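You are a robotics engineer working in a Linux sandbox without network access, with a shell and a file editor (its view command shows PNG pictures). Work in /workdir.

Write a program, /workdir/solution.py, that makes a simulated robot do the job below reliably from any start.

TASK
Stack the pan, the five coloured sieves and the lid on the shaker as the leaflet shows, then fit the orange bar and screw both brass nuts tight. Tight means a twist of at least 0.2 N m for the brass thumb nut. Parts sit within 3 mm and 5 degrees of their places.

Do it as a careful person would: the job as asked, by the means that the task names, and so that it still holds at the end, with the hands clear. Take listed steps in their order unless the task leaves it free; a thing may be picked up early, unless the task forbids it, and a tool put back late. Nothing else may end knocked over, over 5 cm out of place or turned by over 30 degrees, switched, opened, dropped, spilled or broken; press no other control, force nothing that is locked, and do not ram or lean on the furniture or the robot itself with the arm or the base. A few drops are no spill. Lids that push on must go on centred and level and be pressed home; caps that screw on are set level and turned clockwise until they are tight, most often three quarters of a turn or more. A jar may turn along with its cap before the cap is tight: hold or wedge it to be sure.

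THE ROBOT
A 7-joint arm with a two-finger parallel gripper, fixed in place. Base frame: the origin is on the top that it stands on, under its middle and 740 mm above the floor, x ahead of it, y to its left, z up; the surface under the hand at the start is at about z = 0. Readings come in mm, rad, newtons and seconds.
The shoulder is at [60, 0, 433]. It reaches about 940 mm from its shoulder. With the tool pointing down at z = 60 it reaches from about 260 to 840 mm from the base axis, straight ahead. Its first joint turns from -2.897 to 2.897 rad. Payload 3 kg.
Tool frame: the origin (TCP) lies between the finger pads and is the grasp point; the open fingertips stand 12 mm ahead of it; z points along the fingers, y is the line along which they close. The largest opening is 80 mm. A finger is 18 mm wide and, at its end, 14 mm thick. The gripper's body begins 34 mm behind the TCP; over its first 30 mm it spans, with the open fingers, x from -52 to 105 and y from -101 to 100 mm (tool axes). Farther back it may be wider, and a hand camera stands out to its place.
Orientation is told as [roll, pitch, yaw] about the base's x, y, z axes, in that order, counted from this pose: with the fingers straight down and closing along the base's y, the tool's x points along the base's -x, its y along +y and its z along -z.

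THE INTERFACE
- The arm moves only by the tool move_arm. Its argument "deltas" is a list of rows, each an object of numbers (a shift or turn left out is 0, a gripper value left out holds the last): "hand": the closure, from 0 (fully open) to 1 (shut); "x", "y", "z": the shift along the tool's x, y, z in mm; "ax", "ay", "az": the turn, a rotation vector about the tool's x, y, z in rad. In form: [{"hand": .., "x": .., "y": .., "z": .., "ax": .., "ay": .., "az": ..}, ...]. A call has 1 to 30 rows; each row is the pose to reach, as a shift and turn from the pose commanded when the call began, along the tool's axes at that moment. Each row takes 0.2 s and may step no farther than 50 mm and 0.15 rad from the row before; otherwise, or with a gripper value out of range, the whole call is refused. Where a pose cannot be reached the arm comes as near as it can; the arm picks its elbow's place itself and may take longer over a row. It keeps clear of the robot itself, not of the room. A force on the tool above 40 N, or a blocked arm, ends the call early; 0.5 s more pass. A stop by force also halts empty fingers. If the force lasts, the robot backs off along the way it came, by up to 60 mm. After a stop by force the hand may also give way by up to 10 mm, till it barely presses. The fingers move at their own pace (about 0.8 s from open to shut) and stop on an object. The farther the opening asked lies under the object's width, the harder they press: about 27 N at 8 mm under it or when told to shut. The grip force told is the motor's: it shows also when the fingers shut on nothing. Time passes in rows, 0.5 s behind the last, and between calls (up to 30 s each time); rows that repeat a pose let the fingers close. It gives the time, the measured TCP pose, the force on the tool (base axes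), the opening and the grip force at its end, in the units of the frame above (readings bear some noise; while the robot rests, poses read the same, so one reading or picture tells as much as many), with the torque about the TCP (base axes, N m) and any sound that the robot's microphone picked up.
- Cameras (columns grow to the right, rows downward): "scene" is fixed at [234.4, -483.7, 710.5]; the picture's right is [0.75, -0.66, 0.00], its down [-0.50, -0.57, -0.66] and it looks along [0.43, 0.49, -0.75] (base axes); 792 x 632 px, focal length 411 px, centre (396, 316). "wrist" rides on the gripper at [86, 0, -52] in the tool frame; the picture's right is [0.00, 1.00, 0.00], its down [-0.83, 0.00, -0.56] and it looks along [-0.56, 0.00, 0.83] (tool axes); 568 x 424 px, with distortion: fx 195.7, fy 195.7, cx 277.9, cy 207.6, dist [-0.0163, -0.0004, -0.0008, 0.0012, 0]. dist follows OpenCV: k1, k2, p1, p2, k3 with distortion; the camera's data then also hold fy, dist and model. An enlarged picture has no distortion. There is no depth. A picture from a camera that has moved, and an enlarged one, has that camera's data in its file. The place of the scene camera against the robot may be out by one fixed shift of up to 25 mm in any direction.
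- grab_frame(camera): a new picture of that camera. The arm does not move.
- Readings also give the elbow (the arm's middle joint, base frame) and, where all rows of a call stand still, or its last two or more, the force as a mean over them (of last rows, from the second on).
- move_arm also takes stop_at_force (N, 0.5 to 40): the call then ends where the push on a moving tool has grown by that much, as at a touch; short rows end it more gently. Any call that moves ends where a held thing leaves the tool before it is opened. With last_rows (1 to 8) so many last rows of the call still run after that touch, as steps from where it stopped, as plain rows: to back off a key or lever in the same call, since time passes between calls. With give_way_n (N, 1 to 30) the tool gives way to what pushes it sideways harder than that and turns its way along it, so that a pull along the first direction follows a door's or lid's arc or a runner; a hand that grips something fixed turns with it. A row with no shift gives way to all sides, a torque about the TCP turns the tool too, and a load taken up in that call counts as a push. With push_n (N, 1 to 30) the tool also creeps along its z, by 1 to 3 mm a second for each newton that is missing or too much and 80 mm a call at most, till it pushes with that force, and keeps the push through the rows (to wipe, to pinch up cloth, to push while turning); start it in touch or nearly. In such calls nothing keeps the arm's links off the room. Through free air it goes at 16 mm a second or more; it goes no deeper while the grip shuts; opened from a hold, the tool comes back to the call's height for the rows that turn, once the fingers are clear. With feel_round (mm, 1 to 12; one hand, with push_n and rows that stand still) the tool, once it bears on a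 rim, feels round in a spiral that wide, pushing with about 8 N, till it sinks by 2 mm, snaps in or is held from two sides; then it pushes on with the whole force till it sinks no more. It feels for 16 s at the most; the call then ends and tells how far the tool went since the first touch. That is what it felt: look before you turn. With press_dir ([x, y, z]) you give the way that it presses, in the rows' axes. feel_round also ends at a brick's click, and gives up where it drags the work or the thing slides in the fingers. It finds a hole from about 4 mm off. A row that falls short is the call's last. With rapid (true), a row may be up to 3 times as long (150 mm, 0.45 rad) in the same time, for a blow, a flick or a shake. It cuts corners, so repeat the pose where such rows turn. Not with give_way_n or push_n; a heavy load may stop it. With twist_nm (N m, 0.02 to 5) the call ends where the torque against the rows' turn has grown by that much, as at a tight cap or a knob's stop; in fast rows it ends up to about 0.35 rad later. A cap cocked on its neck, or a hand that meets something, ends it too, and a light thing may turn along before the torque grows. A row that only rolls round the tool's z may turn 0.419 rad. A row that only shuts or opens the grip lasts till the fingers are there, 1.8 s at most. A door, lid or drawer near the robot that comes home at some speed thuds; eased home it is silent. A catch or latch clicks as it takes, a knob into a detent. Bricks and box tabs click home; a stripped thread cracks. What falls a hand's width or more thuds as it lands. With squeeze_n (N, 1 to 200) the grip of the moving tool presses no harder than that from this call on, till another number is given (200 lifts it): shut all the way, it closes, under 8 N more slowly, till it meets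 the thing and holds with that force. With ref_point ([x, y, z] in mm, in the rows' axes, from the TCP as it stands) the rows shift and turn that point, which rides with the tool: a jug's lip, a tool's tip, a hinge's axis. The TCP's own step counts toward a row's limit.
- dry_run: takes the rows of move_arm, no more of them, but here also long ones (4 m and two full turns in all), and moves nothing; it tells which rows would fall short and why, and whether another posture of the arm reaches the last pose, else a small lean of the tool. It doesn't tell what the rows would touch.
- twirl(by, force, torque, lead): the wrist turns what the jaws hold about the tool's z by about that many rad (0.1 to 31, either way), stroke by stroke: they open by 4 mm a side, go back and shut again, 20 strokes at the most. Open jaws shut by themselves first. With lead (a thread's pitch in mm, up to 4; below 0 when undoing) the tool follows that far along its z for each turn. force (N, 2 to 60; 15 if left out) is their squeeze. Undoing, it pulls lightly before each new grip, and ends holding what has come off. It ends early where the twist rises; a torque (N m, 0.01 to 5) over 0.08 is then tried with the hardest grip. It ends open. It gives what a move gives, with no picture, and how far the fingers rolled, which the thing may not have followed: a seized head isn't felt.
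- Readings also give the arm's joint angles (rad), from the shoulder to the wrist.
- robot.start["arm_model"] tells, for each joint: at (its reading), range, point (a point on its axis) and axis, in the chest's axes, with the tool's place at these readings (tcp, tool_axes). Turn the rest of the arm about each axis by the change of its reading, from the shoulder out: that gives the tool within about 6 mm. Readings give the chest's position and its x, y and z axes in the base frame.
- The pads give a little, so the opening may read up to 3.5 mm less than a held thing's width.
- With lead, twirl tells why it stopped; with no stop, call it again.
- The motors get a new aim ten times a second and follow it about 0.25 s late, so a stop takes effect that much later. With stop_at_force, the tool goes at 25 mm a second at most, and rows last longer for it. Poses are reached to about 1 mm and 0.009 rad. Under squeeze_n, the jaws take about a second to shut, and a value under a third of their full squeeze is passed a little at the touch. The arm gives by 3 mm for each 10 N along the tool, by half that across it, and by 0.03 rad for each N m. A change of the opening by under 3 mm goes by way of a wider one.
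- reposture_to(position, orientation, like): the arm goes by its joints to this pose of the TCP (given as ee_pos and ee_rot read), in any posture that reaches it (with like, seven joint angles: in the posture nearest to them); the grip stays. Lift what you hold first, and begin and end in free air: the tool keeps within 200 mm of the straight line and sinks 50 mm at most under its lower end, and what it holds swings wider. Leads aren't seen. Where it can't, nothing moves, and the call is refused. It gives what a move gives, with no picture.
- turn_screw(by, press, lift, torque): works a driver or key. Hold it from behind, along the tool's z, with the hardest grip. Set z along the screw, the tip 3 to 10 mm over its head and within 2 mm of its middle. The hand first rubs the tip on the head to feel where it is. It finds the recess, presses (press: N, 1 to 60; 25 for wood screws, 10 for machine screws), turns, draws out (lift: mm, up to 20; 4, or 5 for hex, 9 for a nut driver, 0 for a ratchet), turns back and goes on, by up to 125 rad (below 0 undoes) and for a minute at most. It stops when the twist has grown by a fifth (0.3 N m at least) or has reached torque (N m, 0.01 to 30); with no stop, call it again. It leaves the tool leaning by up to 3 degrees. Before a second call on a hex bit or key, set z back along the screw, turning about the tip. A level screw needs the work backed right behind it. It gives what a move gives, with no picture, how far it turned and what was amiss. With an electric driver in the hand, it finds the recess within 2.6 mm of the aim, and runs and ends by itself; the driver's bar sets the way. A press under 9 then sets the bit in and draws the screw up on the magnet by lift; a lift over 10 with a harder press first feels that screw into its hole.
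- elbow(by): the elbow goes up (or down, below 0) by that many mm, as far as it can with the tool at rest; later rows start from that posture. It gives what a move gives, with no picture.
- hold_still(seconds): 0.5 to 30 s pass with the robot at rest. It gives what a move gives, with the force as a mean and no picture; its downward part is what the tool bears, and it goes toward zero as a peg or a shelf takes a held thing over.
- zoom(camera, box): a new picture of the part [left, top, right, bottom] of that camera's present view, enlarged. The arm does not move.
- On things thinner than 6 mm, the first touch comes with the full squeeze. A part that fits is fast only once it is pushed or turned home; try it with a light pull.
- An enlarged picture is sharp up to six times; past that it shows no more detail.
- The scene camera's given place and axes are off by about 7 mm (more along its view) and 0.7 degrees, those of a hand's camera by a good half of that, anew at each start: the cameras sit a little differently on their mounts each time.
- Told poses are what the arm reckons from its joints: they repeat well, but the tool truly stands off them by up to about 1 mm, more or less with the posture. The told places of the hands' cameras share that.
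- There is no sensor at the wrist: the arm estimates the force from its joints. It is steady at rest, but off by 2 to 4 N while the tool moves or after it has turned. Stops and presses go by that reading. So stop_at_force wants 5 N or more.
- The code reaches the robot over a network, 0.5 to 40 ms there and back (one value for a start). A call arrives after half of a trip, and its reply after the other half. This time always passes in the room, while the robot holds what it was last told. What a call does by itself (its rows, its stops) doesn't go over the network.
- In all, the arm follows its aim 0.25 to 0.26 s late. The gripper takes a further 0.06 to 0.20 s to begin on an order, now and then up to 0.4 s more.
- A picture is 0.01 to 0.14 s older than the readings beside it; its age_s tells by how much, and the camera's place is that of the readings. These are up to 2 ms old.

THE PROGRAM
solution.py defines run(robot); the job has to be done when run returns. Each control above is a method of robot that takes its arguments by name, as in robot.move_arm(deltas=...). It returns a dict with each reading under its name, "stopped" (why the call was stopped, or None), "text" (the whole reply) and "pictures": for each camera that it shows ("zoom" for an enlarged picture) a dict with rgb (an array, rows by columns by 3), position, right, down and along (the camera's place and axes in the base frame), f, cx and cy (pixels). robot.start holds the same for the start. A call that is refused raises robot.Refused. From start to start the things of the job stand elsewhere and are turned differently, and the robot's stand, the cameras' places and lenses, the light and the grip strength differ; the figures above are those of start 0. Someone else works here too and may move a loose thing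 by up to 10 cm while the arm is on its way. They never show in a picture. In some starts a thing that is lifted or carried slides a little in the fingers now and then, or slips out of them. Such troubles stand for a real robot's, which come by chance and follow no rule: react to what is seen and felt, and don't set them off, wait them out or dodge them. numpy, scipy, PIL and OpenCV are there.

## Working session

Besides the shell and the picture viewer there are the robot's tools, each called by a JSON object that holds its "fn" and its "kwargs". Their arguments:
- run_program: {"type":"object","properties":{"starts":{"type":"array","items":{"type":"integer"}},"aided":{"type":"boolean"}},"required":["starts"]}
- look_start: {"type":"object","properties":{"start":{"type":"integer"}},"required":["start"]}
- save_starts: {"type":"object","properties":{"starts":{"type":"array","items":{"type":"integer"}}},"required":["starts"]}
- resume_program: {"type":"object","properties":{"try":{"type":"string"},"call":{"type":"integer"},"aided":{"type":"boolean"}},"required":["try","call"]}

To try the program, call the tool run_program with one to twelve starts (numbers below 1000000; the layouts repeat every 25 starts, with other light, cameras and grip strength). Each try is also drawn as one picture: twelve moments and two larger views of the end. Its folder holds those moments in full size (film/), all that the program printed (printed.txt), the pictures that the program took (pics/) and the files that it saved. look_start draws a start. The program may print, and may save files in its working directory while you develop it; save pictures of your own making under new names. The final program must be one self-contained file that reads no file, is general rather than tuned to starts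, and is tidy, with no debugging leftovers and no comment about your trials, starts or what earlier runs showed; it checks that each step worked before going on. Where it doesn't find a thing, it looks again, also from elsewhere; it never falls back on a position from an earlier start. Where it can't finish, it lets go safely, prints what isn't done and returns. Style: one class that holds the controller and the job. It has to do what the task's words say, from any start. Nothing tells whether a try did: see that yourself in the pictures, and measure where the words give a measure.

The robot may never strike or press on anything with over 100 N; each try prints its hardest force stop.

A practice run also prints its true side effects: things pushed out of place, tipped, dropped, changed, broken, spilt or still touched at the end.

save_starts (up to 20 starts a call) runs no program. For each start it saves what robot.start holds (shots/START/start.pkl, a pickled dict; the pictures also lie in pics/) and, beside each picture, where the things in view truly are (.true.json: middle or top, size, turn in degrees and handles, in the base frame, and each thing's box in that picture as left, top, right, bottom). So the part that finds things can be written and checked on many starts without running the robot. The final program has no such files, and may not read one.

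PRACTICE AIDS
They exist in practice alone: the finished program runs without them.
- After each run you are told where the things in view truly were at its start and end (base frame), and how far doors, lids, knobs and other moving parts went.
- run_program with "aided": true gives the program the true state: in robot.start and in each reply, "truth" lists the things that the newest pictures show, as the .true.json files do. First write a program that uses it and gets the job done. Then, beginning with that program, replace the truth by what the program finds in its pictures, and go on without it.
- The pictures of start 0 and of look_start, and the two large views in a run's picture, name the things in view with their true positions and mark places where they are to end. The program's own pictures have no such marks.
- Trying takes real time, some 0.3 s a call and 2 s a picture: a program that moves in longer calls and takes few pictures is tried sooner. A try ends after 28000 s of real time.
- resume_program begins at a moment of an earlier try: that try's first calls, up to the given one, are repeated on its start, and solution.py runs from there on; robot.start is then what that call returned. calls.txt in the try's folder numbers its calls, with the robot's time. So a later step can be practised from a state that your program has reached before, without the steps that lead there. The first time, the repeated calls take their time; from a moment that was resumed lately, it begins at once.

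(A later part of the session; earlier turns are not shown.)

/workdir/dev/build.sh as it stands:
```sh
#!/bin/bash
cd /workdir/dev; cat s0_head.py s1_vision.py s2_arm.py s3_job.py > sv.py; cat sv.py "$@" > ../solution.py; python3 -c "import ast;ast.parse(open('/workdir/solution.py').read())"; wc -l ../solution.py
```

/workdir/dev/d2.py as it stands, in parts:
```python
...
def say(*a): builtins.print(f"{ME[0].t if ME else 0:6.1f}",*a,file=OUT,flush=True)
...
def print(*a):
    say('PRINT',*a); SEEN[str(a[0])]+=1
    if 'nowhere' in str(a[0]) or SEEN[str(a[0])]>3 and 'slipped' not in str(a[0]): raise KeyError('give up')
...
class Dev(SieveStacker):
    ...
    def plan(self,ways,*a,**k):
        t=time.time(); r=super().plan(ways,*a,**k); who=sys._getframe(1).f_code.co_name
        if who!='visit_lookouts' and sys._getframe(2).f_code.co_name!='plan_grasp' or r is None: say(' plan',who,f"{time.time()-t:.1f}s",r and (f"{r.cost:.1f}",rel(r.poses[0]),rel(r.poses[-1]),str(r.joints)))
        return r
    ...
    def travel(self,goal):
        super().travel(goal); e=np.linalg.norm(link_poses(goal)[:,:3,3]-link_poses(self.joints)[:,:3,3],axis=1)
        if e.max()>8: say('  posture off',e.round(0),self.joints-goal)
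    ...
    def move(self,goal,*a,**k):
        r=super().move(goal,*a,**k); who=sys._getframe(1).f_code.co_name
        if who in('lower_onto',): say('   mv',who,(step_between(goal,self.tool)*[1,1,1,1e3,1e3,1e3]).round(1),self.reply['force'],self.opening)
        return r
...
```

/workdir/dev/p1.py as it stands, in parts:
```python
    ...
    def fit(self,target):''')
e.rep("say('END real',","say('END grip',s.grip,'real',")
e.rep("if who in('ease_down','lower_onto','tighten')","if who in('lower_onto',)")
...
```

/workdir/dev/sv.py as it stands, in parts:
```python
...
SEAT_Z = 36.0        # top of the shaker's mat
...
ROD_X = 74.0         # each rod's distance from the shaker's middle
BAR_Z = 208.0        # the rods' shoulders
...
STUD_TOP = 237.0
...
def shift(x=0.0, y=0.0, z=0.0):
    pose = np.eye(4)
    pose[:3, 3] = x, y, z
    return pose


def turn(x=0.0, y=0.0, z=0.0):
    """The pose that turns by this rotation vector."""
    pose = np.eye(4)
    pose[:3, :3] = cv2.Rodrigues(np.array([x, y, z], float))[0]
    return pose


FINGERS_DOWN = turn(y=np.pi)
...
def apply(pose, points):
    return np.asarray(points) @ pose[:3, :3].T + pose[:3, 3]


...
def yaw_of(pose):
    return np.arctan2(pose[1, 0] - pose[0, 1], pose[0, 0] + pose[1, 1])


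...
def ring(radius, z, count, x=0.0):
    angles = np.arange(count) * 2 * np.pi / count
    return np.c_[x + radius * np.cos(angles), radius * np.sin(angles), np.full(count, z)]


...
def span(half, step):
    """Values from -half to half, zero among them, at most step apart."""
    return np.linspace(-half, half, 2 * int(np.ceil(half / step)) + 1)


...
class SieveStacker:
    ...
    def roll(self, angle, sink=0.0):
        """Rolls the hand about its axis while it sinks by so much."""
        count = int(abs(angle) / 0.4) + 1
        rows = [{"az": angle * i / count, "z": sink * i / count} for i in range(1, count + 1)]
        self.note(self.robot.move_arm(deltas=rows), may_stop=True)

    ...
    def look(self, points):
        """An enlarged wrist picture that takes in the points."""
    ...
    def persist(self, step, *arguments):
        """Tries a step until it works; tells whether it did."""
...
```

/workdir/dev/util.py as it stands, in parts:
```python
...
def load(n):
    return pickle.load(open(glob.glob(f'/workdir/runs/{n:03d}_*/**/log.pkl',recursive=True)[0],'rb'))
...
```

```bash
cd /workdir/dev && cat s2_arm.py; sed -n 1,330p s3_job.py
```

```text
# ------------------------------------------------------------------------------------- the arm

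SHOULDER = np.array([60.0, 0.0, 433.0])
# Each link's offset along x, its offset along z and the sine of its twist.
LINKS = [(0, 0, 0), (0, 0, -1), (0, 316, 1), (82.5, 0, 1), (-82.5, 384, -1), (0, 0, 1),
         (88, 207, 1)]
JOINT_SIGNS = np.array([1, 1, 1, -1, 1, -1, 1])
JOINT_ZEROS = np.array([0, 0, 0, 0, 0, np.pi, np.pi])
JOINT_LOW = np.array([-2.78, -1.65, -2.78, 0.62, -2.78, -0.50, -3.55])
JOINT_HIGH = np.array([2.78, 1.65, 2.78, 2.99, 2.78, 3.05, 1.98])

# The arm's bulk: (link, low corner, high corner, rounding of the edges along z).
ARM_BLOCKS = [
    (6, (-22, -102, -100), (22, 102, -34), 8),     # gripper body
    (6, (-52, -17, -92), (-20, 17, -38), 0),       # its plug
    (6, (70, -13, -76), (105, 13, -36), 0),        # camera
    (6, (20, -6, -104), (75, 6, -56), 0),          # its bracket
    (6, (-44, -44, -290), (44, 44, -100), 44),     # flange
    (6, (-32, -90, -145), (32, 0, -100), 8),
    (6, (-8, 0, -128), (8, 104, -100), 0),
    (5, (-53, -55, -130), (53, 55, 61), 53),       # wrist
    (5, (0, -55, -49), (64, 74, 56), 0),
    (4, (-48, 39, -170), (48, 131, 6), 30),        # forearm
    (4, (-62, -62, -330), (62, 82, -150), 62),
    (3, (-64, -64, -120), (64, 64, 120), 64),      # elbow
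]
# The robot's own plate, column and post, as balls (x, y, z, radius).
STAND = np.concatenate([
    lattice([-190, 135], np.arange(-140, 231, 10), 95, 7),
    lattice(np.arange(-190, 136, 10), [-140, 230], 95, 7),
    lattice(60, 0, np.arange(130, 420, 30), 75),
    lattice(-145, 185, np.arange(120, 900, 40), 40)])


def finger_blocks(opening):
    """The fingers' bulk, listed like the arm's."""
    blocks = []
    for thickness, back, front in ((15, -6, 12), (24, -34, -6)):
        near, far = opening / 2, opening / 2 + thickness
        blocks += [(6, (-10, near, back), (10, far, front), 0),
                   (6, (-10, -far, back), (10, -near, front), 0)]
    return blocks


def link_pose(index, angle):
    along_x, along_z, sin_twist = LINKS[index]
    cos_twist, cos, sin = 1 - abs(sin_twist), np.cos(angle), np.sin(angle)
    pose = np.zeros(np.shape(angle) + (4, 4))
    pose[..., 0, 0], pose[..., 0, 1] = cos, -sin
    pose[..., 1, 0], pose[..., 1, 1] = sin * cos_twist, cos * cos_twist
    pose[..., 2, 0], pose[..., 2, 1] = sin * sin_twist, cos * sin_twist
    pose[..., 2] = 0, -sin_twist, cos_twist, 0
    pose[..., 3] = along_x, -along_z * sin_twist, along_z * cos_twist, 1
    return pose


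def link_poses(joints):
    """The poses of the seven links (the last is the tool's), for one posture or many."""
    angles = JOINT_SIGNS * joints + JOINT_ZEROS
    poses = [shift(*SHOULDER)]
    for index in range(7):
        poses.append(poses[-1] @ link_pose(index, angles[..., index]))
    return np.array(poses[1:])


def within_range(joints):
    return bool(((joints > JOINT_LOW) & (joints < JOINT_HIGH)).all())


def postures(tool, swing):
    """The elbow-up postures that reach a tool pose with the wrist swung so far round the tool."""
    shoulder = apply(inverse(tool), SHOULDER)
    t7 = swing - np.arctan2(-shoulder[1], -shoulder[0])
    wrist = tool @ inverse(link_pose(6, t7))
    x, y, z = apply(inverse(wrist), SHOULDER)
    upper, crank, fore = LINKS[2][1], LINKS[3][0], LINKS[4][1]
    a, b = np.hypot(upper, crank), np.hypot(fore, crank)
    cos_elbow = (a * a + b * b - x * x - y * y - z * z) / (2 * a * b)
    if abs(cos_elbow) > 1:
        return []
    t4 = np.arccos(cos_elbow) - np.pi - np.arctan(crank / upper) - np.arctan(crank / fore)
    sin_wrist = (crank * np.sin(t4) - upper * np.cos(t4) - fore) / np.hypot(x, y)
    if abs(sin_wrist) > 1:
        return []
    found, middle = [], (JOINT_LOW + JOINT_HIGH) / 2
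    for bend in (np.arcsin(sin_wrist), np.pi - np.arcsin(sin_wrist)):
        t6 = bend - np.arctan2(y, x)
        t5 = np.arctan2(z, x * np.cos(t6) - y * np.sin(t6))
        arm = wrist @ inverse(link_pose(3, t4) @ link_pose(4, t5) @ link_pose(5, t6))
        for side in (1, -1):
            angles = [np.arctan2(side * arm[1, 2], side * arm[0, 2]), side * tilt_of(arm),
                      np.arctan2(side * arm[2, 1], -side * arm[2, 0]), t4, t5, t6, t7]
            joints = (angles - JOINT_ZEROS) * JOINT_SIGNS
            joints = (joints - middle + np.pi) % (2 * np.pi) - np.pi + middle
            if within_range(joints) and max(abs(joints[[2, 4]])) < 1.4:
                found.append(joints)
    return found


def follow(joints, goal):
    """The postures that the arm passes when its tool goes straight to the goal."""
    start = link_poses(joints)[6]
    step, passed = step_between(start, goal), []
    count = int(np.linalg.norm(step[:3]) / 15 + np.linalg.norm(step[3:]) / 0.1) + 1
    for share in np.r_[np.arange(1, count + 1) / count, 1]:
        links, aim = link_poses(joints), nudged(start, share * step)
        axes, places = links[:, :3, 2], links[:, :3, 3] / 1000
        jacobian = np.c_[np.cross(axes, places[6] - places), axes].T * JOINT_SIGNS
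        error = step_between(links[6], aim).reshape(2, 3) @ links[6, :3, :3].T / [[1000], [1]]
        joints = joints + np.linalg.pinv(jacobian) @ error.ravel()
        passed.append(joints)
    return passed


def make_body(opening, load=None):
    """The fingers' and the arm's blocks as arrays; load is the part in the hand."""
    blocks = [(*block, np.eye(4)) for block in finger_blocks(opening) + ARM_BLOCKS]
    if load is not None:
        (x, y), height = load.shape["half"], load.shape["height"]
        blocks.append((6, (-x, -y, 0), (x, y, height), y * is_round(load.shape), load.pose))
    links, low, high, rounding, poses = map(np.array, zip(*blocks))
    return SimpleNamespace(links=links, half=(high - low) / 2, rounding=rounding[:, None],
                           poses=poses @ [shift(*middle) for middle in (low + high) / 2])


def clearances(body, joints, balls, floor):
    """Each block's distance from the nearest ball (x, y, z, radius) or from the floor."""
    poses = link_poses(joints)[body.links] @ body.poses
    local = poses[:, :3, :3].transpose(0, 2, 1) @ (balls[:, :3].T - poses[:, :3, 3:])
    x, y, z = (abs(local) - body.half[..., None]).transpose(1, 0, 2)

    def past_corner(a, b):
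        return np.sqrt(a.clip(0) ** 2 + b.clip(0) ** 2) + np.maximum(a, b).clip(None, 0)

    gaps = past_corner(past_corner(x + body.rounding, y + body.rounding) - body.rounding, z)
    lowest = poses[:, 2, 3] - (abs(poses[:, 2, :3]) * body.half).sum(1)
    return np.minimum((gaps - balls[:, 3]).min(1), lowest - floor)


# ------------------------------------------------------------------------------------- the job

Setback = RuntimeError  # a step didn't work out and may be tried again
ATTEMPTS = 8
HOVER = 50.0            # how far above a part the hand stops to look at it
FIRM_GRIP, LIGHT_GRIP = 33, 15  # N
STROKE_START = -3.3     # the last joint's angle at which each stroke on a nut begins
SWINGS = (0, 0.15, -0.15, 0.3, -0.3, 0.5, -0.5, 0.75, -0.75)
LEANS = (0, 0.15, -0.15, 0.3, -0.3, 0.45, -0.45, 0.6, -0.6, 0.8)
# Tool places (x, y, z, yaw) in the shaker's frame from which the wrist camera overlooks the bench.
LOOKOUTS = [(0, -100, 420, 1.57), (60, 0, 330, 3.14), (0, 60, 400, -1.9), (0, 0, 330, 0.3)]


class SieveStacker:
    """Controls the robot and does the job."""

    def __init__(self, robot):
        self.robot = robot
        self.held = None       # the part in the hand; its pose is in the tool frame
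        self.loose = []        # the parts known to lie about
        self.fitted = []       # the parts that sit in their places
        self.shunned = []      # postures to which no way was found
        self.shaker = None
        self.fixtures = STAND  # balls that the arm must keep clear of
        self.leaflet = self.clutter = np.zeros((0, 4))
        self.note(robot.start)
        self.lens = make_view(robot.start["pictures"]["wrist"])
        self.mount = self.told_mount = inverse(self.tool) @ camera_pose(self.lens)

    # --- moving

    def note(self, reply, may_stop=False):
        """Keeps a reply's readings and tells whether the call was stopped."""
        self.tool = shift(*reply["ee_pos"])
        self.tool[:3, :3] = Rotation.from_euler("xyz", reply["ee_rot"]).as_matrix()
        self.tool = self.tool @ FINGERS_DOWN
        self.joints = np.array(reply["joint angles"])
        self.opening = reply["gripper_width"]
        self.twist = reply["ft_torque"][2]
        stopped = reply["stopped"]
        if self.held and (self.opening < 0.5 or "left the tool" in (stopped or "")):
            name, self.held = self.held.name, None
            raise Setback(f"the {name} slipped out of the fingers")
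        if stopped and not may_stop:
            raise Setback(stopped)
        return bool(stopped)

    def move(self, goal, pace=25.0, **guard):
        """Takes the tool straight to the goal, pace mm a row; tells whether the guard ended it."""
        step = step_between(self.tool, goal)
        count = min(30, int(max(np.linalg.norm(step[:3]) / pace,
                                np.linalg.norm(step[3:]) * 200 / pace)) + 1)
        rows = [dict(zip(("x", "y", "z", "ax", "ay", "az"), (step * i / count).tolist()))
                for i in range(1, count + 1)]
        stopped = self.note(self.robot.move_arm(deltas=rows, **guard), may_stop=bool(guard))
        if not stopped and distance(self.tool, goal) > 6:
            raise Setback("the arm fell short of its goal")
        return stopped

    def ease_down(self, goal):
        """Comes down to the goal in stages, each of which corrects the error of the last."""
        for height in (10, 6, 3, 0):
            if self.move(shift(z=height) @ goal, pace=4, stop_at_force=9):
                raise Setback("the hand met something on its way down")

    def roll(self, angle, sink=0.0):
        """Rolls the hand about its axis while it sinks by so much."""
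        count = int(abs(angle) / 0.4) + 1
        rows = [{"az": angle * i / count, "z": sink * i / count} for i in range(1, count + 1)]
        self.note(self.robot.move_arm(deltas=rows), may_stop=True)

    def set_fingers(self, opening, squeeze=200):
        rows = [{"hand": 1 - opening / 80}] * 3
        self.note(self.robot.move_arm(deltas=rows, squeeze_n=squeeze))

    def travel(self, goal):
        """Takes the arm through free air to a posture."""
        for joints in self.route(goal):
            tool = link_poses(joints)[6]
            angles = Rotation.from_matrix((tool @ FINGERS_DOWN)[:3, :3]).as_euler("xyz")
            self.note(self.robot.reposture_to(
                position=tool[:3, 3].tolist(), orientation=angles.tolist(), like=joints.tolist()))

    # --- planning

    def obstacles(self, apart_from=None):
        return np.concatenate([self.fixtures, self.leaflet] + [
            bulk(part) for part in self.loose + self.fitted if part is not apart_from])

    def plan(self, ways, opening, apart_from=None):
        """The best of some ways, with the posture in which to begin it; None if none is clear.

        A way is a cost and the tool poses that lead in straight lines up to the work.
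        """
        body, balls = make_body(opening), self.obstacles(apart_from)
        is_finger = np.arange(len(body.links)) < 4
        floor, comfort = np.where(is_finger, -20, 0), np.where(is_finger, 10, 20)

        def crowding(path):
            gaps = np.min([clearances(body, joints, balls, floor) for joints in path], 0)
            if gaps.min() < 2 or not within_range(np.array(path)):
                return np.inf
            near = cdist(self.clutter[:, :3], link_poses(path[0])[6:, :3, 3])[:, 0] < 140
            if near.any():
                gaps = np.minimum(gaps, clearances(body, path[0], self.clutter[near], floor))
            return ((comfort - gaps).clip(0) ** 2 / comfort).sum()

        best = SimpleNamespace(cost=np.inf)
        trials = [(cost + 10 * abs(swing), poses, swing) for cost, poses in ways for swing in SWINGS]
        for least, poses, swing in sorted(trials, key=lambda trial: trial[0]):
            if least > best.cost - 1:
                break
            for joints in postures(poses[-1], swing):
                slack = np.minimum(joints - JOINT_LOW, JOINT_HIGH - joints)
                cost = least + abs(joints - self.joints).sum() / 2 + 20 * (0.2 - slack).clip(0).sum()
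                if cost + crowding([joints]) >= best.cost:
                    continue
                path = [joints]
                for pose in poses[-2::-1]:
                    path += follow(path[-1], pose)
                cost += crowding(path) + 2 * abs(np.diff(path, axis=0)).sum()
                cost += 40 * sum(abs(path[-1] - other).max() < 0.4 for other in self.shunned)
                if cost < best.cost and distance(link_poses(path[-1])[6], poses[0]) < 1:
                    best = SimpleNamespace(cost=cost, poses=poses, joints=path[-1])
        return best if best.cost < np.inf else None

    def waypoints(self, goal):
        """Postures through which the arm might go from where it is to the goal."""
        points = []
        for end, height in itertools.product((self.joints, goal), (130, 220, 320)):
            tool = link_poses(end)[6]
            if tool[2, 3] < height:
                points.append(follow(end, shift(z=height - tool[2, 3]) @ tool)[-1])
        if self.shaker is not None:
            for place in lattice(span(250, 125), [-240, -130, 0, 130], [110, 200, 320]):
                for joints in postures(self.shaker @ shift(*place) @ turn(z=2) @ FINGERS_DOWN, 0):
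                    points += [np.r_[joints[:6], end[6]] for end in (self.joints, goal)]
        return [joints for joints in points if within_range(joints)]

    def leg_costs(self, nodes):
        """The cost of each leg between postures; a load is best carried low and over bare bench."""
        shares = np.linspace(0, 1, 7)[:, None, None, None]
        tools = link_poses(nodes[:, None] * (1 - shares) + nodes * shares)[6]
        places = tools[..., :3, 3]
        bow = np.linalg.norm(places - places[0] * (1 - shares) - places[-1] * shares, axis=-1)
        sag = np.minimum(places[0, ..., 2], places[-1, ..., 2]) - places[..., 2]
        risk = np.ones(bow.shape)
        if self.held:
            places = (tools @ self.held.pose[:, 3])[..., :3]
            x, y, z = np.moveaxis(apply(inverse(self.shaker), places), -1, 0)
            risk += z / 150 + 6 * ((abs(x) < 150) & (abs(y) < 110))
            for part in self.loose:
                risk += np.linalg.norm(places[..., :2] - part.pose[:2, 3], axis=-1) < 70
        lengths = np.linalg.norm(np.diff(places, axis=0), axis=-1)
        costs = (lengths * (risk[1:] + risk[:-1]) / 2).sum(0) + 40 * cdist(nodes, nodes) + 150
        return np.where((bow.max(0) < 150) & (sag.max(0) < 35), costs, np.inf)

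    def route(self, goal):
        """The postures by which the arm gets to the goal without touching anything."""
        body, balls = make_body(self.opening, self.held), self.obstacles()
        levers = np.array([700, 700, 400, 500, 250, 250, 110])

        def gaps(joints):
            return clearances(body, joints, balls, SHAPES["sieve"]["height"])

        needed = np.minimum(np.minimum(gaps(self.joints), gaps(goal)) - 2, 14)

        def is_clear(*ends):
            count = int(np.linalg.norm((ends[-1] - ends[0]) * levers) / 14) + 1
            return all((gaps(joints) >= needed).all()
                       for joints in np.linspace(ends[0], ends[-1], count))

        nodes = np.array([self.joints, goal] + list(filter(is_clear, self.waypoints(goal))))
        costs = self.leg_costs(nodes)
        while True:
            totals, onward = dijkstra(costs, indices=1, return_predecessors=True)
            if np.isinf(totals[0]):
                self.shunned.append(goal)
                raise Setback("there is no clear way for the arm")
            stops = [0]
            while stops[-1] != 1:
                stops.append(onward[stops[-1]])
            blocked = next((leg for leg in zip(stops, stops[1:])
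                            if not is_clear(*nodes[list(leg)])), None)
            if blocked is None:
                return nodes[stops[1:]]
            costs[blocked] = costs[blocked[::-1]] = np.inf

    def plan_delivery(self, shape, in_hand, seat):
        """How to bring a part in from the side, over its seat and down on it."""
        ways = []
        for spin, side in itertools.product(same_looks(shape), (-1, 1)):
            work = seat @ spin @ inverse(in_hand)
            above = shift(z=max(30, shape["overlap"] + 18)) @ work
            gate = shift(*self.shaker[:3, 1] * side * 125) @ above
            behind = max(0, apply(inverse(self.shaker), gate[:3, 3])[1] + 125)
            ways.append((behind / 50, [gate, above, work]))
        return self.plan(ways, shape["gape"])

    def plan_grasp(self, part, seat):
        """How to take hold of a part, if possible in a way that lets it go straight to its seat."""
        ways = []
        for x, y, tips in part.shape["grips"]:
            delivery = self.plan_delivery(
                part.shape, inverse(shift(x, y, tips + 12) @ FINGERS_DOWN), seat)
            onward = abs(x) / 3 + (min(delivery.cost, 40) if delivery else 40)
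            for spin, lean in itertools.product(same_looks(part.shape), LEANS):
                height = tips + 12 * np.cos(lean) + 9 * abs(np.sin(lean))
                work = part.pose @ spin @ shift(x, y, height) @ FINGERS_DOWN @ turn(y=lean)
                ways.append((onward + 60 * abs(lean), [shift(z=HOVER) @ work, work]))
        return self.plan(ways, part.shape["gape"], part)

    def free_spots(self, shape):
        """Places on the bare bench, with their costs, where a part is easy to get at."""
        spots = apply(self.shaker, lattice(span(260, 20), span(260, 20), 0))
        things = np.concatenate([self.obstacles(), self.clutter])
        room = cdist(spots[:, :2], things[:, :2]).min(1) - shape["half"][0]
        reach = np.linalg.norm(spots[:, :2] - SHOULDER[:2], axis=1)
        costs = (abs(reach - 520) / 30 + (70 - room).clip(0) / 4
                 + np.linalg.norm(spots - self.tool[:3, 3], axis=1) / 100)
        return [(costs[i], shift(*spots[i])) for i in np.argsort(costs) if room[i] > 15][:40:5]

    # --- looking

    def mounted(self, view, tool):
        view.tool = tool
        place_camera(view, tool @ self.mount)
        return view

    def enlarge(self, box):
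        reply = self.robot.zoom(camera="wrist", box=[int(edge) for edge in box])
        view = make_view(reply["pictures"]["zoom"])
        tool = camera_pose(view) @ inverse(self.told_mount)
        tool[:3, 3] = self.tool[:3, 3]
        view.hand = [(np.array(low) - 1.0, np.array(high) + 1.0)
                     for _, low, high, _ in finger_blocks(self.opening) + ARM_BLOCKS[:1]]
        return self.mounted(view, tool)

    def look(self, points):
        """An enlarged wrist picture that takes in the points."""
        pixels = project(self.mounted(self.lens, self.tool), points)
        size = np.array(self.lens.rgb.shape[1::-1])
        low, high = pixels.min(0).clip(0, size), pixels.max(0).clip(0, size)
        half = size * np.clip(((high - low) / size).max(), 1 / 6, 1) / 2
        middle = ((low + high) / 2).clip(half, size - half)
        return self.enlarge(np.r_[middle - half, middle + half])

    def panorama(self):
        """A sharp picture of all that the wrist camera sees ahead of the fingers."""
        return stitched([self.enlarge([left, top, left + 190, top + 142])
                         for top in (0, 126) for left in (189, 11, 367)])

    def measure(self, name, expected, sideways, upward, tilt, on_studs=False):
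        """A part's pose, if a new picture shows it within this leeway of the expected one."""
        shape = SHAPES[form_of(name)]
        x, y = np.add(shape["half"], sideways)
        self.view = self.look(apply(expected, lattice([-x, x], [-y, y], [0, shape["height"]])))
        pose, quality = locate(dict(shape, holes=[]) if on_studs else shape, self.view, expected,
                               leeway(shape, sideways, upward, tilt))
        return pose if quality > LEAST_QUALITY else None

    def measure_held(self, on_studs=False):
        """Sees how the held part sits in the fingers."""
        for slide, tilt in ((5, 0.08), (12, 0.3), (18, 0.7)):
            pose = self.measure(self.held.name, self.tool @ self.held.pose, slide, slide, tilt,
                                on_studs)
            if pose is not None:
                self.held.pose = inverse(self.tool) @ pose
                return pose
            self.note(self.robot.hold_still(seconds=0.5))
        raise Setback(f"the {self.held.name} can't be made out in the fingers")

    def visit_lookouts(self):
        """Takes the hand from lookout to lookout, pausing at each."""
        for x, y, z, yaw in LOOKOUTS:
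            ways = [(20 * abs(extra), [self.shaker @ shift(x, y, z) @ turn(z=yaw + extra)
                                       @ FINGERS_DOWN]) for extra in span(0.9, 0.15)]
            way = self.plan(ways, self.opening)
            if way:
                self.travel(way.joints)
                yield

    def seek_shaker(self):
        """Finds the shaker roughly, turning the arm to look round if need be."""
        scene = make_view(self.robot.grab_frame(camera="scene")["pictures"]["scene"])
        first = self.joints.copy()
        for swivel in (0, 0.7, -0.7, 1.4, -1.4):
            if swivel and within_range(first + np.eye(7)[0] * swivel):
                self.travel(first + np.eye(7)[0] * swivel)
            whole = self.enlarge([0, 0, *self.lens.rgb.shape[1::-1]])
            pose = find_shaker([whole, scene], np.zeros(3), 900)
            if pose is not None:
                return pose
        raise Setback("the shaker is nowhere to be seen")

    def set_shaker(self, pose):
        """Takes a pose for the shaker's, turned so that the robot stands on its -y side."""
        self.shaker = levelled(pose, 0) @ turn(z=np.pi * (apply(inverse(pose), SHOULDER)[1] > 0))
        self.fixtures = np.concatenate([STAND, shaker_bulk(self.shaker)])

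    def take_bearings(self):
        """Measures where the shaker stands and how the wrist camera sits on the hand."""
        self.set_shaker(self.seek_shaker())
        extent = np.r_[lattice([-110, 110], [-70, 70], SEAT_Z), lattice([-95, 95], [-20, 20], 240)]
        views = []
        for _ in self.visit_lookouts():
            views.append(self.look(apply(self.shaker, extent)))
            closer = find_shaker(views[-1:], self.shaker[:3, 3], 180)
            if closer is not None:
                self.set_shaker(closer)
        result = calibrate(views, self.told_mount, self.shaker)
        if result is None:
            raise Setback("the shaker can't be made out well enough")
        self.mount = result[0]
        self.set_shaker(result[1])

    def survey(self):
        """Looks over the bench, from one lookout after another, until no part is missing."""
        area, sightings = (self.shaker, 520, 380), []
        wanted = Counter(self.unfitted())
        for index, _ in enumerate(self.visit_lookouts()):
            view = self.panorama()
            for part in find_parts(view, area, wanted):
                x, y, _ = abs(apply(inverse(self.shaker), part.pose[:3, 3]))
                if x > 100 or y > 60:
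                    sightings.append(part)
            self.loose = distinct(sightings)
            grid, bare, covered = bench_map(view, area)
            if not len(self.leaflet):
                self.leaflet = leaflet_balls(grid, bare, covered, yaw_of(self.shaker))
```

```bash
cd /workdir/dev && sed -n 330,800p s3_job.py; cat d2.py; cat st.sh
```

```text
                self.leaflet = leaflet_balls(grid, bare, covered, yaw_of(self.shaker))
            if index == 0:
                known = [shaker_bulk(self.shaker)] + list(map(bulk, self.loose + self.fitted))
                self.clutter = clutter_balls(grid, covered, view.eye, np.concatenate(known))
            if not wanted - Counter(part.name for part in self.loose):
                return

    # --- the steps of the job

    def seats(self):
        """The parts in the order of their fitting, each with its place."""
        places = [(name, 0, SEAT_Z + NEST_PITCH * level) for level, name in enumerate(STACK)]
        places += [("bar", 0, BAR_Z), ("nut", -ROD_X, THREAD_START), ("nut", ROD_X, THREAD_START)]
        return [make_part(name, self.shaker @ shift(x, 0, z)) for name, x, z in places]

    def unfitted(self):
        return [part.name for part in self.seats()[len(self.fitted):]]

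    def look_at_seat(self, target):
        """The part's pose if it lies on or near its seat, else None."""
        x, y, tips = target.shape["grips"][0]
        way = self.plan_delivery(target.shape, inverse(shift(x, y, tips + 32) @ FINGERS_DOWN),
                                 target.pose)
        if way is None:
            return None
        self.travel(way.joints)
        self.move(way.poses[1], stop_at_force=8)
        pose = self.measure(target.name, shift(z=5) @ target.pose, 12, 10, 0.3, on_studs=True)
        self.move(way.poses[0])
        return pose

    def find(self, target):
        """Where the part for a seat is."""
        if all(part.name != target.name for part in self.loose):
            self.survey()
        for part in self.loose:
            if part.name == target.name:
                return part
        pose = self.look_at_seat(target)
        if pose is None:
            raise Setback(f"the {target.name} is nowhere to be seen")
        return make_part(target.name, pose)

    def pick_up(self, part, seat):
        way = self.plan_grasp(part, seat)
        if way is None:
            raise Setback(f"the hand can't get at the {part.name}")
        self.set_fingers(part.shape["gape"])
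        self.travel(way.joints)
        lies_flat = part.pose[2, 3] == 0
        pose = self.measure(part.name, part.pose, *((6, 1.5, 0.01) if lies_flat else (6, 6, 0.1)))
        seen = pose is not None and identify(form_of(part.name), pose, self.view, self.unfitted())
        if not seen or seen.name != part.name:
            raise Setback(f"the {part.name} isn't where it was seen")
        if lies_flat:
            pose = levelled(pose, 0)
        work = pose @ inverse(part.pose) @ way.poses[-1]
        if self.move(shift(z=6) @ work, stop_at_force=8) or self.move(work, stop_at_force=8):
            raise Setback(f"the hand met something on its way to the {part.name}")
        self.set_fingers(0)
        if not max(0.5, part.shape["width"] - 4) < self.opening < part.shape["width"] + 4:
            raise Setback(f"the fingers didn't close on the {part.name}")
        self.loose = [other for other in self.loose if other is not part]
        self.held = make_part(part.name, inverse(self.tool) @ pose)
        self.move(shift(z=HOVER) @ self.tool)

    def release(self):
        part, self.held = self.held, None
        self.set_fingers(part.shape["gape"])
        return make_part(part.name, self.tool @ part.pose)

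    def set_down(self):
        """Puts the held part on a free spot of the bench."""
        shape, ways = self.held.shape, []
        for (cost, spot), yaw in itertools.product(self.free_spots(shape), span(3, 0.5)):
            work = spot @ turn(z=yaw) @ inverse(self.held.pose)
            ways.append((cost, [shift(z=HOVER) @ work, work]))
        way = self.plan(ways, shape["gape"])
        if way is None:
            raise Setback(f"there is no room to put the {self.held.name} down")
        spot = way.poses[-1] @ self.held.pose
        self.travel(way.joints)
        self.measure_held()
        self.move(shift(z=8) @ spot @ inverse(self.held.pose), stop_at_force=8)
        self.move(spot @ inverse(self.held.pose), pace=1.5, stop_at_force=7)
        self.loose.append(make_part(self.release().name, spot))
        self.move(shift(z=HOVER) @ self.tool)

    def lower_onto(self, seat):
        """Lowers the held part on its seat; tells whether it got there."""
        self.measure_held()
        work = seat @ inverse(self.held.pose)
        self.ease_down(shift(z=self.held.shape["overlap"] + 2) @ work)
        self.move(shift(z=-0.3) @ work, pace=1.5, stop_at_force=9)
        return sits_at(self.measure_held(on_studs=True), seat)

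    def fit(self, target):
        """Fetches a part and puts it in its place."""
        if not self.held:
            part = self.find(target)
            if sits_at(part.pose, target.pose):
                return
            self.pick_up(part, target.pose)
        way = self.plan_delivery(target.shape, self.held.pose, target.pose)
        if way is None:
            self.set_down()
            raise Setback(f"the {target.name} needs another grip")
        gate, above, work = way.poses
        seat = work @ self.held.pose
        self.travel(way.joints)
        self.measure_held()
        self.move(above)
        if not self.lower_onto(seat):
            raise Setback(f"the {target.name} didn't go down into its place")
        self.release()
        self.move(shift(z=30) @ self.tool)
        if not sits_at(self.measure(target.name, seat, 5, 5, 0.08, on_studs=True), seat):
            raise Setback(f"the {target.name} doesn't sit in its place")
        if target.name in STACK:
            self.move(gate)

    def stroke(self, nut, angle, squeeze, steps=1):
        """Turns a nut clockwise, in steps.

        Gives the greatest twist felt, and whether the nut stood so fast that its knurls prised
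        the fingers apart as they slid round it.
        """
        self.roll(STROKE_START - self.joints[6])
        grip = shift(*apply(nut.pose, nut.shape["grips"][0]) + [0, 0, 12])
        if distance(self.tool, grip) > 1.2:
            self.move(grip @ turn(z=yaw_of(self.tool @ FINGERS_DOWN)) @ FINGERS_DOWN, pace=4)
        sink = np.clip(nut.pose[2, 3] - NUT_Z, 0, THREAD_PITCH * angle / (2 * np.pi))
        twists, openings = [self.twist], []
        self.set_fingers(0, squeeze)
        for _ in range(steps):
            self.roll(angle / steps, sink / steps)
            twists.append(self.twist)
            openings.append(self.opening)
        self.set_fingers(nut.shape["gape"])
        nut.pose = shift(z=-sink) @ nut.pose
        # The reading drifts as the wrist rolls, so it counts from those with the fingers open.
        twist = (twists - np.linspace(twists[0], self.twist, steps + 1)).max()
        return twist, (openings - np.minimum.accumulate(openings)).max() > 0.4

    def gauge(self, nut):
        """Sees how high a nut is on its stud."""
        pose = self.measure("nut", nut.pose, 1, 9, 0.01, on_studs=True)
        if pose is None:
            raise Setback("the nut can't be made out on its stud")
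        nut.pose = levelled(nut.pose, max(pose[2, 3], NUT_Z))

    def tighten(self, nut):
        """Runs a nut down its stud and twists it until the fingers slide round it."""
        grip = shift(*nut.shape["grips"][0]) @ shift(z=12) @ FINGERS_DOWN
        works = [nut.pose @ spin @ grip for spin in same_looks(nut.shape)]
        way = self.plan([(0, [shift(z=30) @ work, work]) for work in works], nut.shape["gape"], nut)
        if way is None:
            raise Setback("the hand can't get at the nut to turn it")
        self.set_fingers(nut.shape["gape"])
        self.travel(way.joints)
        self.ease_down(way.poses[-1])
        while nut.pose[2, 3] > NUT_Z + 1:
            self.stroke(nut, 5.0, LIGHT_GRIP)
        rounds_fast = 0
        for _ in range(6):
            for _ in range(2):
                self.stroke(nut, 2.5, FIRM_GRIP)  # brisk strokes knock it tighter than slow ones
            twist, stood_fast = self.stroke(nut, 0.9, FIRM_GRIP, steps=12)
            rounds_fast += stood_fast
            is_tight = stood_fast and (twist > 1.5 * NUT_TORQUE or rounds_fast == 4)
            if is_tight:
                break
        self.move(shift(z=35) @ self.tool)
        self.gauge(nut)
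        if not is_tight or nut.pose[2, 3] > NUT_Z + 1.2:
            raise Setback("the nut isn't tight yet")

    def back_off(self):
        """Gets the hand out of whatever it was doing."""
        if not self.held:
            self.set_fingers(max(self.opening, min(self.opening + 12, 40)))
            self.loose = []
        if self.tool[2, 3] < STUD_TOP + 40:
            self.move(shift(z=40) @ self.tool)

    def persist(self, step, *arguments):
        """Tries a step until it works; tells whether it did."""
        for _ in range(ATTEMPTS):
            try:
                step(*arguments)
                return True
            except (Setback, self.robot.Refused) as trouble:
                print(trouble)
            with suppress(Setback, self.robot.Refused):
                self.back_off()
        return False

    def work(self):
        if not self.persist(self.take_bearings):
            print("Nothing is done: the shaker wasn't found.")
            return
        for target in self.seats():
            if not self.persist(self.fit, target):
                break
            self.fitted.append(target)
            if target.name == "nut" and not self.persist(self.tighten, target):
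                print("not tight")
        if self.held:
            self.persist(self.set_down)
        self.move(shift(z=80) @ self.tool)
        print("done", len(self.fitted))


def run(robot):
    SieveStacker(robot).work()


import pickle, time, traceback, builtins, sys
np.set_printoptions(precision=2,suppress=True,linewidth=200)
OUT=open('out.txt','w'); LOG=[]; ME=[]
def say(*a): builtins.print(f"{ME[0].t if ME else 0:6.1f}",*a,file=OUT,flush=True)
SEEN=Counter()
def print(*a):
    say('PRINT',*a); SEEN[str(a[0])]+=1
    if 'nowhere' in str(a[0]) or SEEN[str(a[0])]>3 and 'slipped' not in str(a[0]): raise KeyError('give up')
def rel(T):
    s=ME[0]; L=inverse(s.shaker)@T if s.shaker is not None else T
    return f"({L[0,3]:.1f},{L[1,3]:.1f},{L[2,3]:.1f}|z {L[0,2]:.3f},{L[1,2]:.3f},{L[2,2]:.1f}|x {np.degrees(np.arctan2(L[1,0],L[0,0])):.0f})"
_locate=locate; LAST=[None]
def locate(shape,view,expected,freedom):
    r=_locate(shape,view,expected,freedom); LAST[0]=r; return r
class Dev(SieveStacker):
    t=0
    def note(self,reply,*a,**k):
        self.t=reply['time_s']; self.reply=reply
        try: return super().note(reply,*a,**k)
        finally:
            tx=reply['text']
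            if reply['stopped'] or any(w in tx for w in('reach','leant','thud','crack','rolled')): say('  NOTE',sys._getframe(1).f_code.co_name,rel(self.tool) if ME else '',reply['force'],self.opening,'|'.join(l for l in tx.split('\n') if l.split(':')[0] not in reply or l.startswith(('stopped','sound')))[:260])
    def enlarge(self,box):
        v=super().enlarge(box); d={k:x for k,x in vars(v).items() if k not in('slopes','rgb')}
        f=sys._getframe(1); names=[]
        while f: names.append(f.f_code.co_name); f=f.f_back
        d.update(rgb=v.rgb.astype(np.uint8),tag=[n for n in names if n in vars(SieveStacker) and n not in('look','measure','work','fit','persist')],mount=self.mount,opening=self.opening,t=self.t); LOG.append(d); return v
    def measure(self,name,expected,*a,**k):
        r=super().measure(name,expected,*a,**k); p,q=LAST[0]; LOG[-1].update(name=name,expected=expected,pose=p,quality=q,args=a)
        say('  meas',len(LOG)-1,'/'.join(LOG[-1]['tag'][:3]),name,f"q{q:.2f}",rel(p),'d',step_between(expected,p)[:3].round(1)); return r
    def plan(self,ways,*a,**k):
        t=time.time(); r=super().plan(ways,*a,**k); who=sys._getframe(1).f_code.co_name
        if who!='visit_lookouts' and sys._getframe(2).f_code.co_name!='plan_grasp' or r is None: say(' plan',who,f"{time.time()-t:.1f}s",r and (f"{r.cost:.1f}",rel(r.poses[0]),rel(r.poses[-1]),str(r.joints)))
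        return r
    def route(self,goal):
        t=time.time(); r=super().route(goal)
        if len(r)>1 or time.time()-t>2: say('  route',f"{time.time()-t:.1f}s",*[rel(link_poses(q)[6]) for q in r[:-1]])
        return r
    def travel(self,goal):
        super().travel(goal); e=np.linalg.norm(link_poses(goal)[:,:3,3]-link_poses(self.joints)[:,:3,3],axis=1)
        if e.max()>8: say('  posture off',e.round(0),self.joints-goal)
    def survey(self,*a):
        t=time.time(); super().survey(*a); say(' survey',f"{time.time()-t:.1f}s",*[p.name+rel(p.pose).split('|')[0]+(f" tilt {tilt_of(p.pose):.2f}" if tilt_of(p.pose)>.02 else '')+')' for p in self.loose],'leaflet',apply(inverse(self.shaker),self.leaflet[:,:3].mean(0)).round() if len(self.leaflet) else None,'clutter',len(self.clutter))
    def move(self,goal,*a,**k):
        r=super().move(goal,*a,**k); who=sys._getframe(1).f_code.co_name
        if who in('lower_onto',): say('   mv',who,(step_between(goal,self.tool)*[1,1,1,1e3,1e3,1e3]).round(1),self.reply['force'],self.opening)
        return r
    def stroke(self,nut,angle,sq,steps=1):
        r=super().stroke(nut,angle,sq,steps)
        if steps>1: say('  stroke',angle,'%.2f%s'%(r[0],'+' if r[1] else '-'),rel(self.tool).split('|')[0])
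        return r
    def pick_up(self,*a):
        super().pick_up(*a); self.grip=self.reply['finger_force']
    grip=0
    def fit(self,target):
        say('FIT',target.name); return super().fit(target)
def run(robot):
    s=Dev(robot); ME.append(s); t=time.time()
    try: s.work()
    except Exception: say('CRASH',traceback.format_exc())
    say('END grip',s.grip,'real',round(time.time()-t),'shaker',s.shaker[:2,3],np.degrees(yaw_of(s.shaker)).round(1))
    pickle.dump((s.shaker,LOG),open('log.pkl','wb'))
    pickle.dump({k:v for k,v in vars(s).items() if k not in('robot','lens','reply','view')},open('state.pkl','wb'))
#!/bin/bash
# summary of a run
cd /workdir/runs; for d in $(ls -d $1_* | sort -t t -k3 -n); do echo "== $d"; grep 'PRINT\|CRASH\|END' $d/out.txt | cut -c1-150; echo "   strokes" $(grep '  stroke ' $d/out.txt | awk '{print $4}'); done
```

View /workdir/start0/pics/000_scene.png

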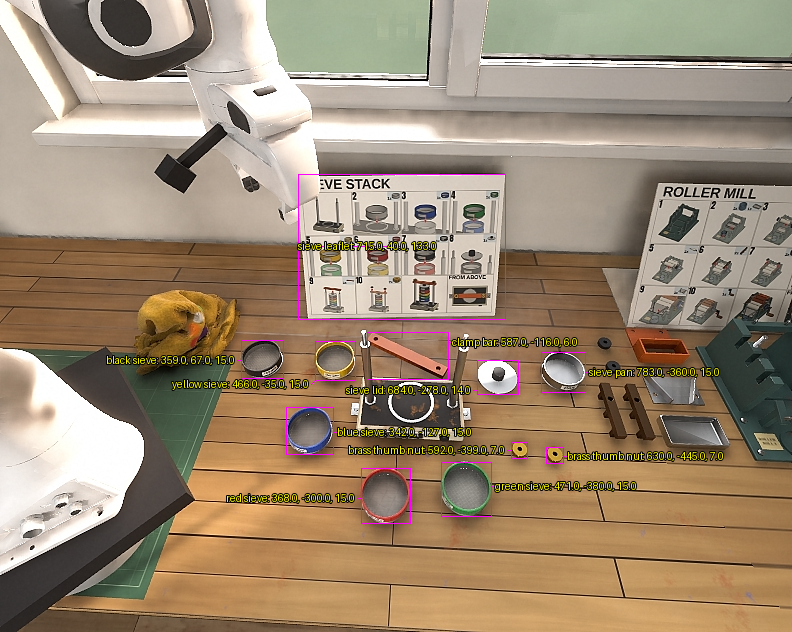

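```bash
cd /workdir/dev && ls; cat util.py; cat show.py; cat t13.py; cat e5.py; cat ed.py; ls ../runs | tail -14; ls ../runs/026_start5; du -sh ../runs; df -h /workdir
```

```text
a.png
arm.py
b.png
ba.py
build.sh
col.pkl
col2.pkl
d1.py
d2.py
d3.py
e1.py
e2.py
e3.py
e3h.py
e4.py
e5.py
e6.py
e7.py
ed.py
geo.py
he0.npy
kin.py
lay.pkl
lib0.py
m0.png
m18.png
m9.png
mont.py
p1.py
p2.py
p3.py
pano.py
s0_head.py
s1_vision.py
s2_arm.py
s3_job.py
shk.pkl
show.py
st.sh
sv.py
t1.py
t10.py
t11.py
t12.py
t13.py
t14.py
t15.py
t2.py
t3.py
t4.py
t5.py
t6.py
t7.py
t8.py
t9.py
tmp.py
util.py
import pickle,cv2,numpy as np,sys,glob
from mont import mont
np.set_printoptions(precision=2,suppress=True,linewidth=200)
def load(n):
    return pickle.load(open(glob.glob(f'/workdir/runs/{n:03d}_*/**/log.pkl',recursive=True)[0],'rb'))
def bgr(d): return np.ascontiguousarray(d['rgb'][...,::-1])
def views(path):
    import sv
    from types import SimpleNamespace
    S,L=pickle.load(open(path+'/log.pkl','rb')); out=[]
    for d in L:
        v=sv.make_view(dict(rgb=d['rgb'],right=d['axes'][0],down=d['axes'][1],along=d['axes'][2],position=d['eye'],f=d['f'],cx=0,cy=0))
        for k in d:
            if k!='rgb': setattr(v,k,d[k])
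        out.append(v)
    return S,out
def im(v): return np.ascontiguousarray(v.rgb[...,::-1]).astype(np.uint8)
def draw(img,v,shape,T,col=(0,255,0)):
    import sv
    p,_=sv.outline(shape,T,v)
    for u in sv.project(v,sv.apply(T,p)): cv2.circle(img,(int(round(u[0]*4)),int(round(u[1]*4))),3,col,-1,cv2.LINE_AA,2)
    return img
def mkview(d):
    import sv
    v=sv.make_view(dict(rgb=d['rgb'],right=d['axes'][0],down=d['axes'][1],along=d['axes'][2],position=d['eye'],f=d['f'],cx=0,cy=0))
    for k in d:
        if k not in('rgb','grain'): setattr(v,k,d[k])
    return v
def log(pat): return pickle.load(open(glob.glob('/workdir/runs/'+pat)[0]+'/log.pkl','rb'))
# show.py run scale cols idx...
from sv import *
from util import *
p=glob.glob('../runs/'+sys.argv[1])[0]; S,L=pickle.load(open(p+'/log.pkl','rb')); ims=[];lab=[]
for a in sys.argv[4:]:
    d=L[int(a.strip('r'))]; v=mkview(d); img=im(v)
    if 'pose' in d and 'r' not in a: draw(img,v,SHAPES[form_of(d['name'])],d['pose'])
    ims.append(img); lab.append(a+' '+d.get('name',''))
mont(ims,int(sys.argv[3]),'a.png',float(sys.argv[2]),lab)
# offline planning check on a saved state
from sv import *
from util import *
import time
def restore(pat):
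    s=SieveStacker.__new__(SieveStacker); s.shunned=[]; vars(s).update(pickle.load(open(glob.glob('../runs/'+pat)[0]+'/state.pkl','rb'))); s.shunned=[]; return s
if __name__=='__main__':
  for pat,xy in (('024_start8',(218,-33)),('024_start17',(244,-29)),('024_start19',(248,-24)),('024_start8',(224,-12)),('024_start8',(205,0))):
    s=restore(pat); p=make_part('blue',shift(*xy)); s.loose=[p]; t=time.time()
    w=s.plan_grasp(p,s.seats()[1].pose)
    print(pat,'%.1f'%(time.time()-t),w and (round(w.cost,1),w.poses[-1][:3,3],w.poses[-1][:3,2],w.joints))
    try: print(len(s.route(w.joints)))
    except Exception as e: print(e)
def restore(robot,path):
    s=Dev.__new__(Dev); vars(s).update(pickle.load(open(path+'/state.pkl','rb'))); s.robot=robot; ME.append(s)
    s.held=None
    r=robot.hold_still(seconds=0.5); s.note(r)
    s.lens=make_view(robot.grab_frame(camera='wrist')['pictures']['wrist'])
    return s
class Ed:
    def __init__(s,f): s.f='/workdir/dev/'+f; s.s=open(s.f).read()
    def rep(s,a,b):
        assert a in s.s,('missing',a[:60]); s.s=s.s.replace(a,b); return s
    def sub(s,a,b,new):
        i=s.s.index(a); j=s.s.index(b,i+1) if b else len(s.s); s.s=s.s[:i]+new+s.s[j:]; return s
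    def save(s): open(s.f,'w').write(s.s)
024_start8
025_start1
026_start11
026_start12
026_start13
026_start14
026_start17
026_start19
026_start2
026_start5
026_start6
026_start7
026_start8
026_start9
calls.txt
film
film.png
log.pkl
out.txt
pics
printed.txt
solution.py
state.pkl
2.9G	../runs
Filesystem      Size  Used Avail Use% Mounted on
/dev/vda        252G  4.4G   77G   6% /
```

```bash
cd /workdir/dev && cat > e8.py <<'EOF'
def run(robot):
    s=Dev(robot); ME.append(s); t=time.time()
    try:
        s.persist(s.take_bearings)
        for d in LOG: d['kind']='old'
        for x in (-ROD_X,ROD_X):
            ways=[(0,[s.shaker@shift(x,0,275)@turn(z=yaw)@FINGERS_DOWN]) for yaw in span(3,0.5)]
            s.travel(s.plan(ways,80).joints)
            angs=np.array([-3.15,-1.58,0,1.57])
            if s.joints[6]>-0.8: angs=angs[::-1]
            for a in angs:
                s.roll(a-s.joints[6])
                s.look(apply(s.shaker,np.r_[ring(55,SEAT_Z,8),ring(15,STUD_TOP,8,x)])); LOG[-1].update(kind='wide',x=x,joints=s.joints)
                s.look(apply(s.shaker,np.r_[ring(12,BAR_Z-10,8,x),ring(12,STUD_TOP,8,x)])); LOG[-1].update(kind='close',x=x)
        for x,yaw,lean in ((ROD_X,0.5,0.4),(-ROD_X,2.5,-0.4),(-ROD_X,1.57,0.4)):
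            w=s.plan([(0,[s.shaker@shift(x,0,270)@turn(z=yaw)@FINGERS_DOWN@turn(y=lean)])],80)
            if w:
                s.travel(w.joints)
                s.look(apply(s.shaker,np.r_[ring(12,BAR_Z-10,8,x),ring(12,STUD_TOP,8,x)])); LOG[-1].update(kind='lean',x=x,joints=s.joints)
        for yaw in (1.57,-1.57):
            P=[s.shaker@shift(0,y,85)@turn(z=yaw)@FINGERS_DOWN for y in (-160,-55)]
            w=s.plan([(0,P)],80)
            if w:
                s.travel(w.joints); s.move(P[1])
                s.look(apply(s.shaker,ring(48,43,8))); LOG[-1].update(kind='low',joints=s.joints); s.move(P[0])
    except Exception: say('CRASH',traceback.format_exc())
    say('END real',round(time.time()-t),'shaker',s.shaker[:2,3],np.degrees(yaw_of(s.shaker)).round(2))
    pickle.dump((s.shaker,LOG),open('log.pkl','wb'))
    pickle.dump({k:v for k,v in vars(s).items() if k not in('robot','lens','reply','view')},open('state.pkl','wb'))
EOF
./build.sh d2.py e8.py; python3 -c "
import json;d=json.load(open('/workdir/shots/5/pics/000_scene.true.json'));print([x for x in (d if isinstance(d,list) else d['things']) if 'shak' in str(x)])"
```

```text
1392 ../solution.py
[]
```

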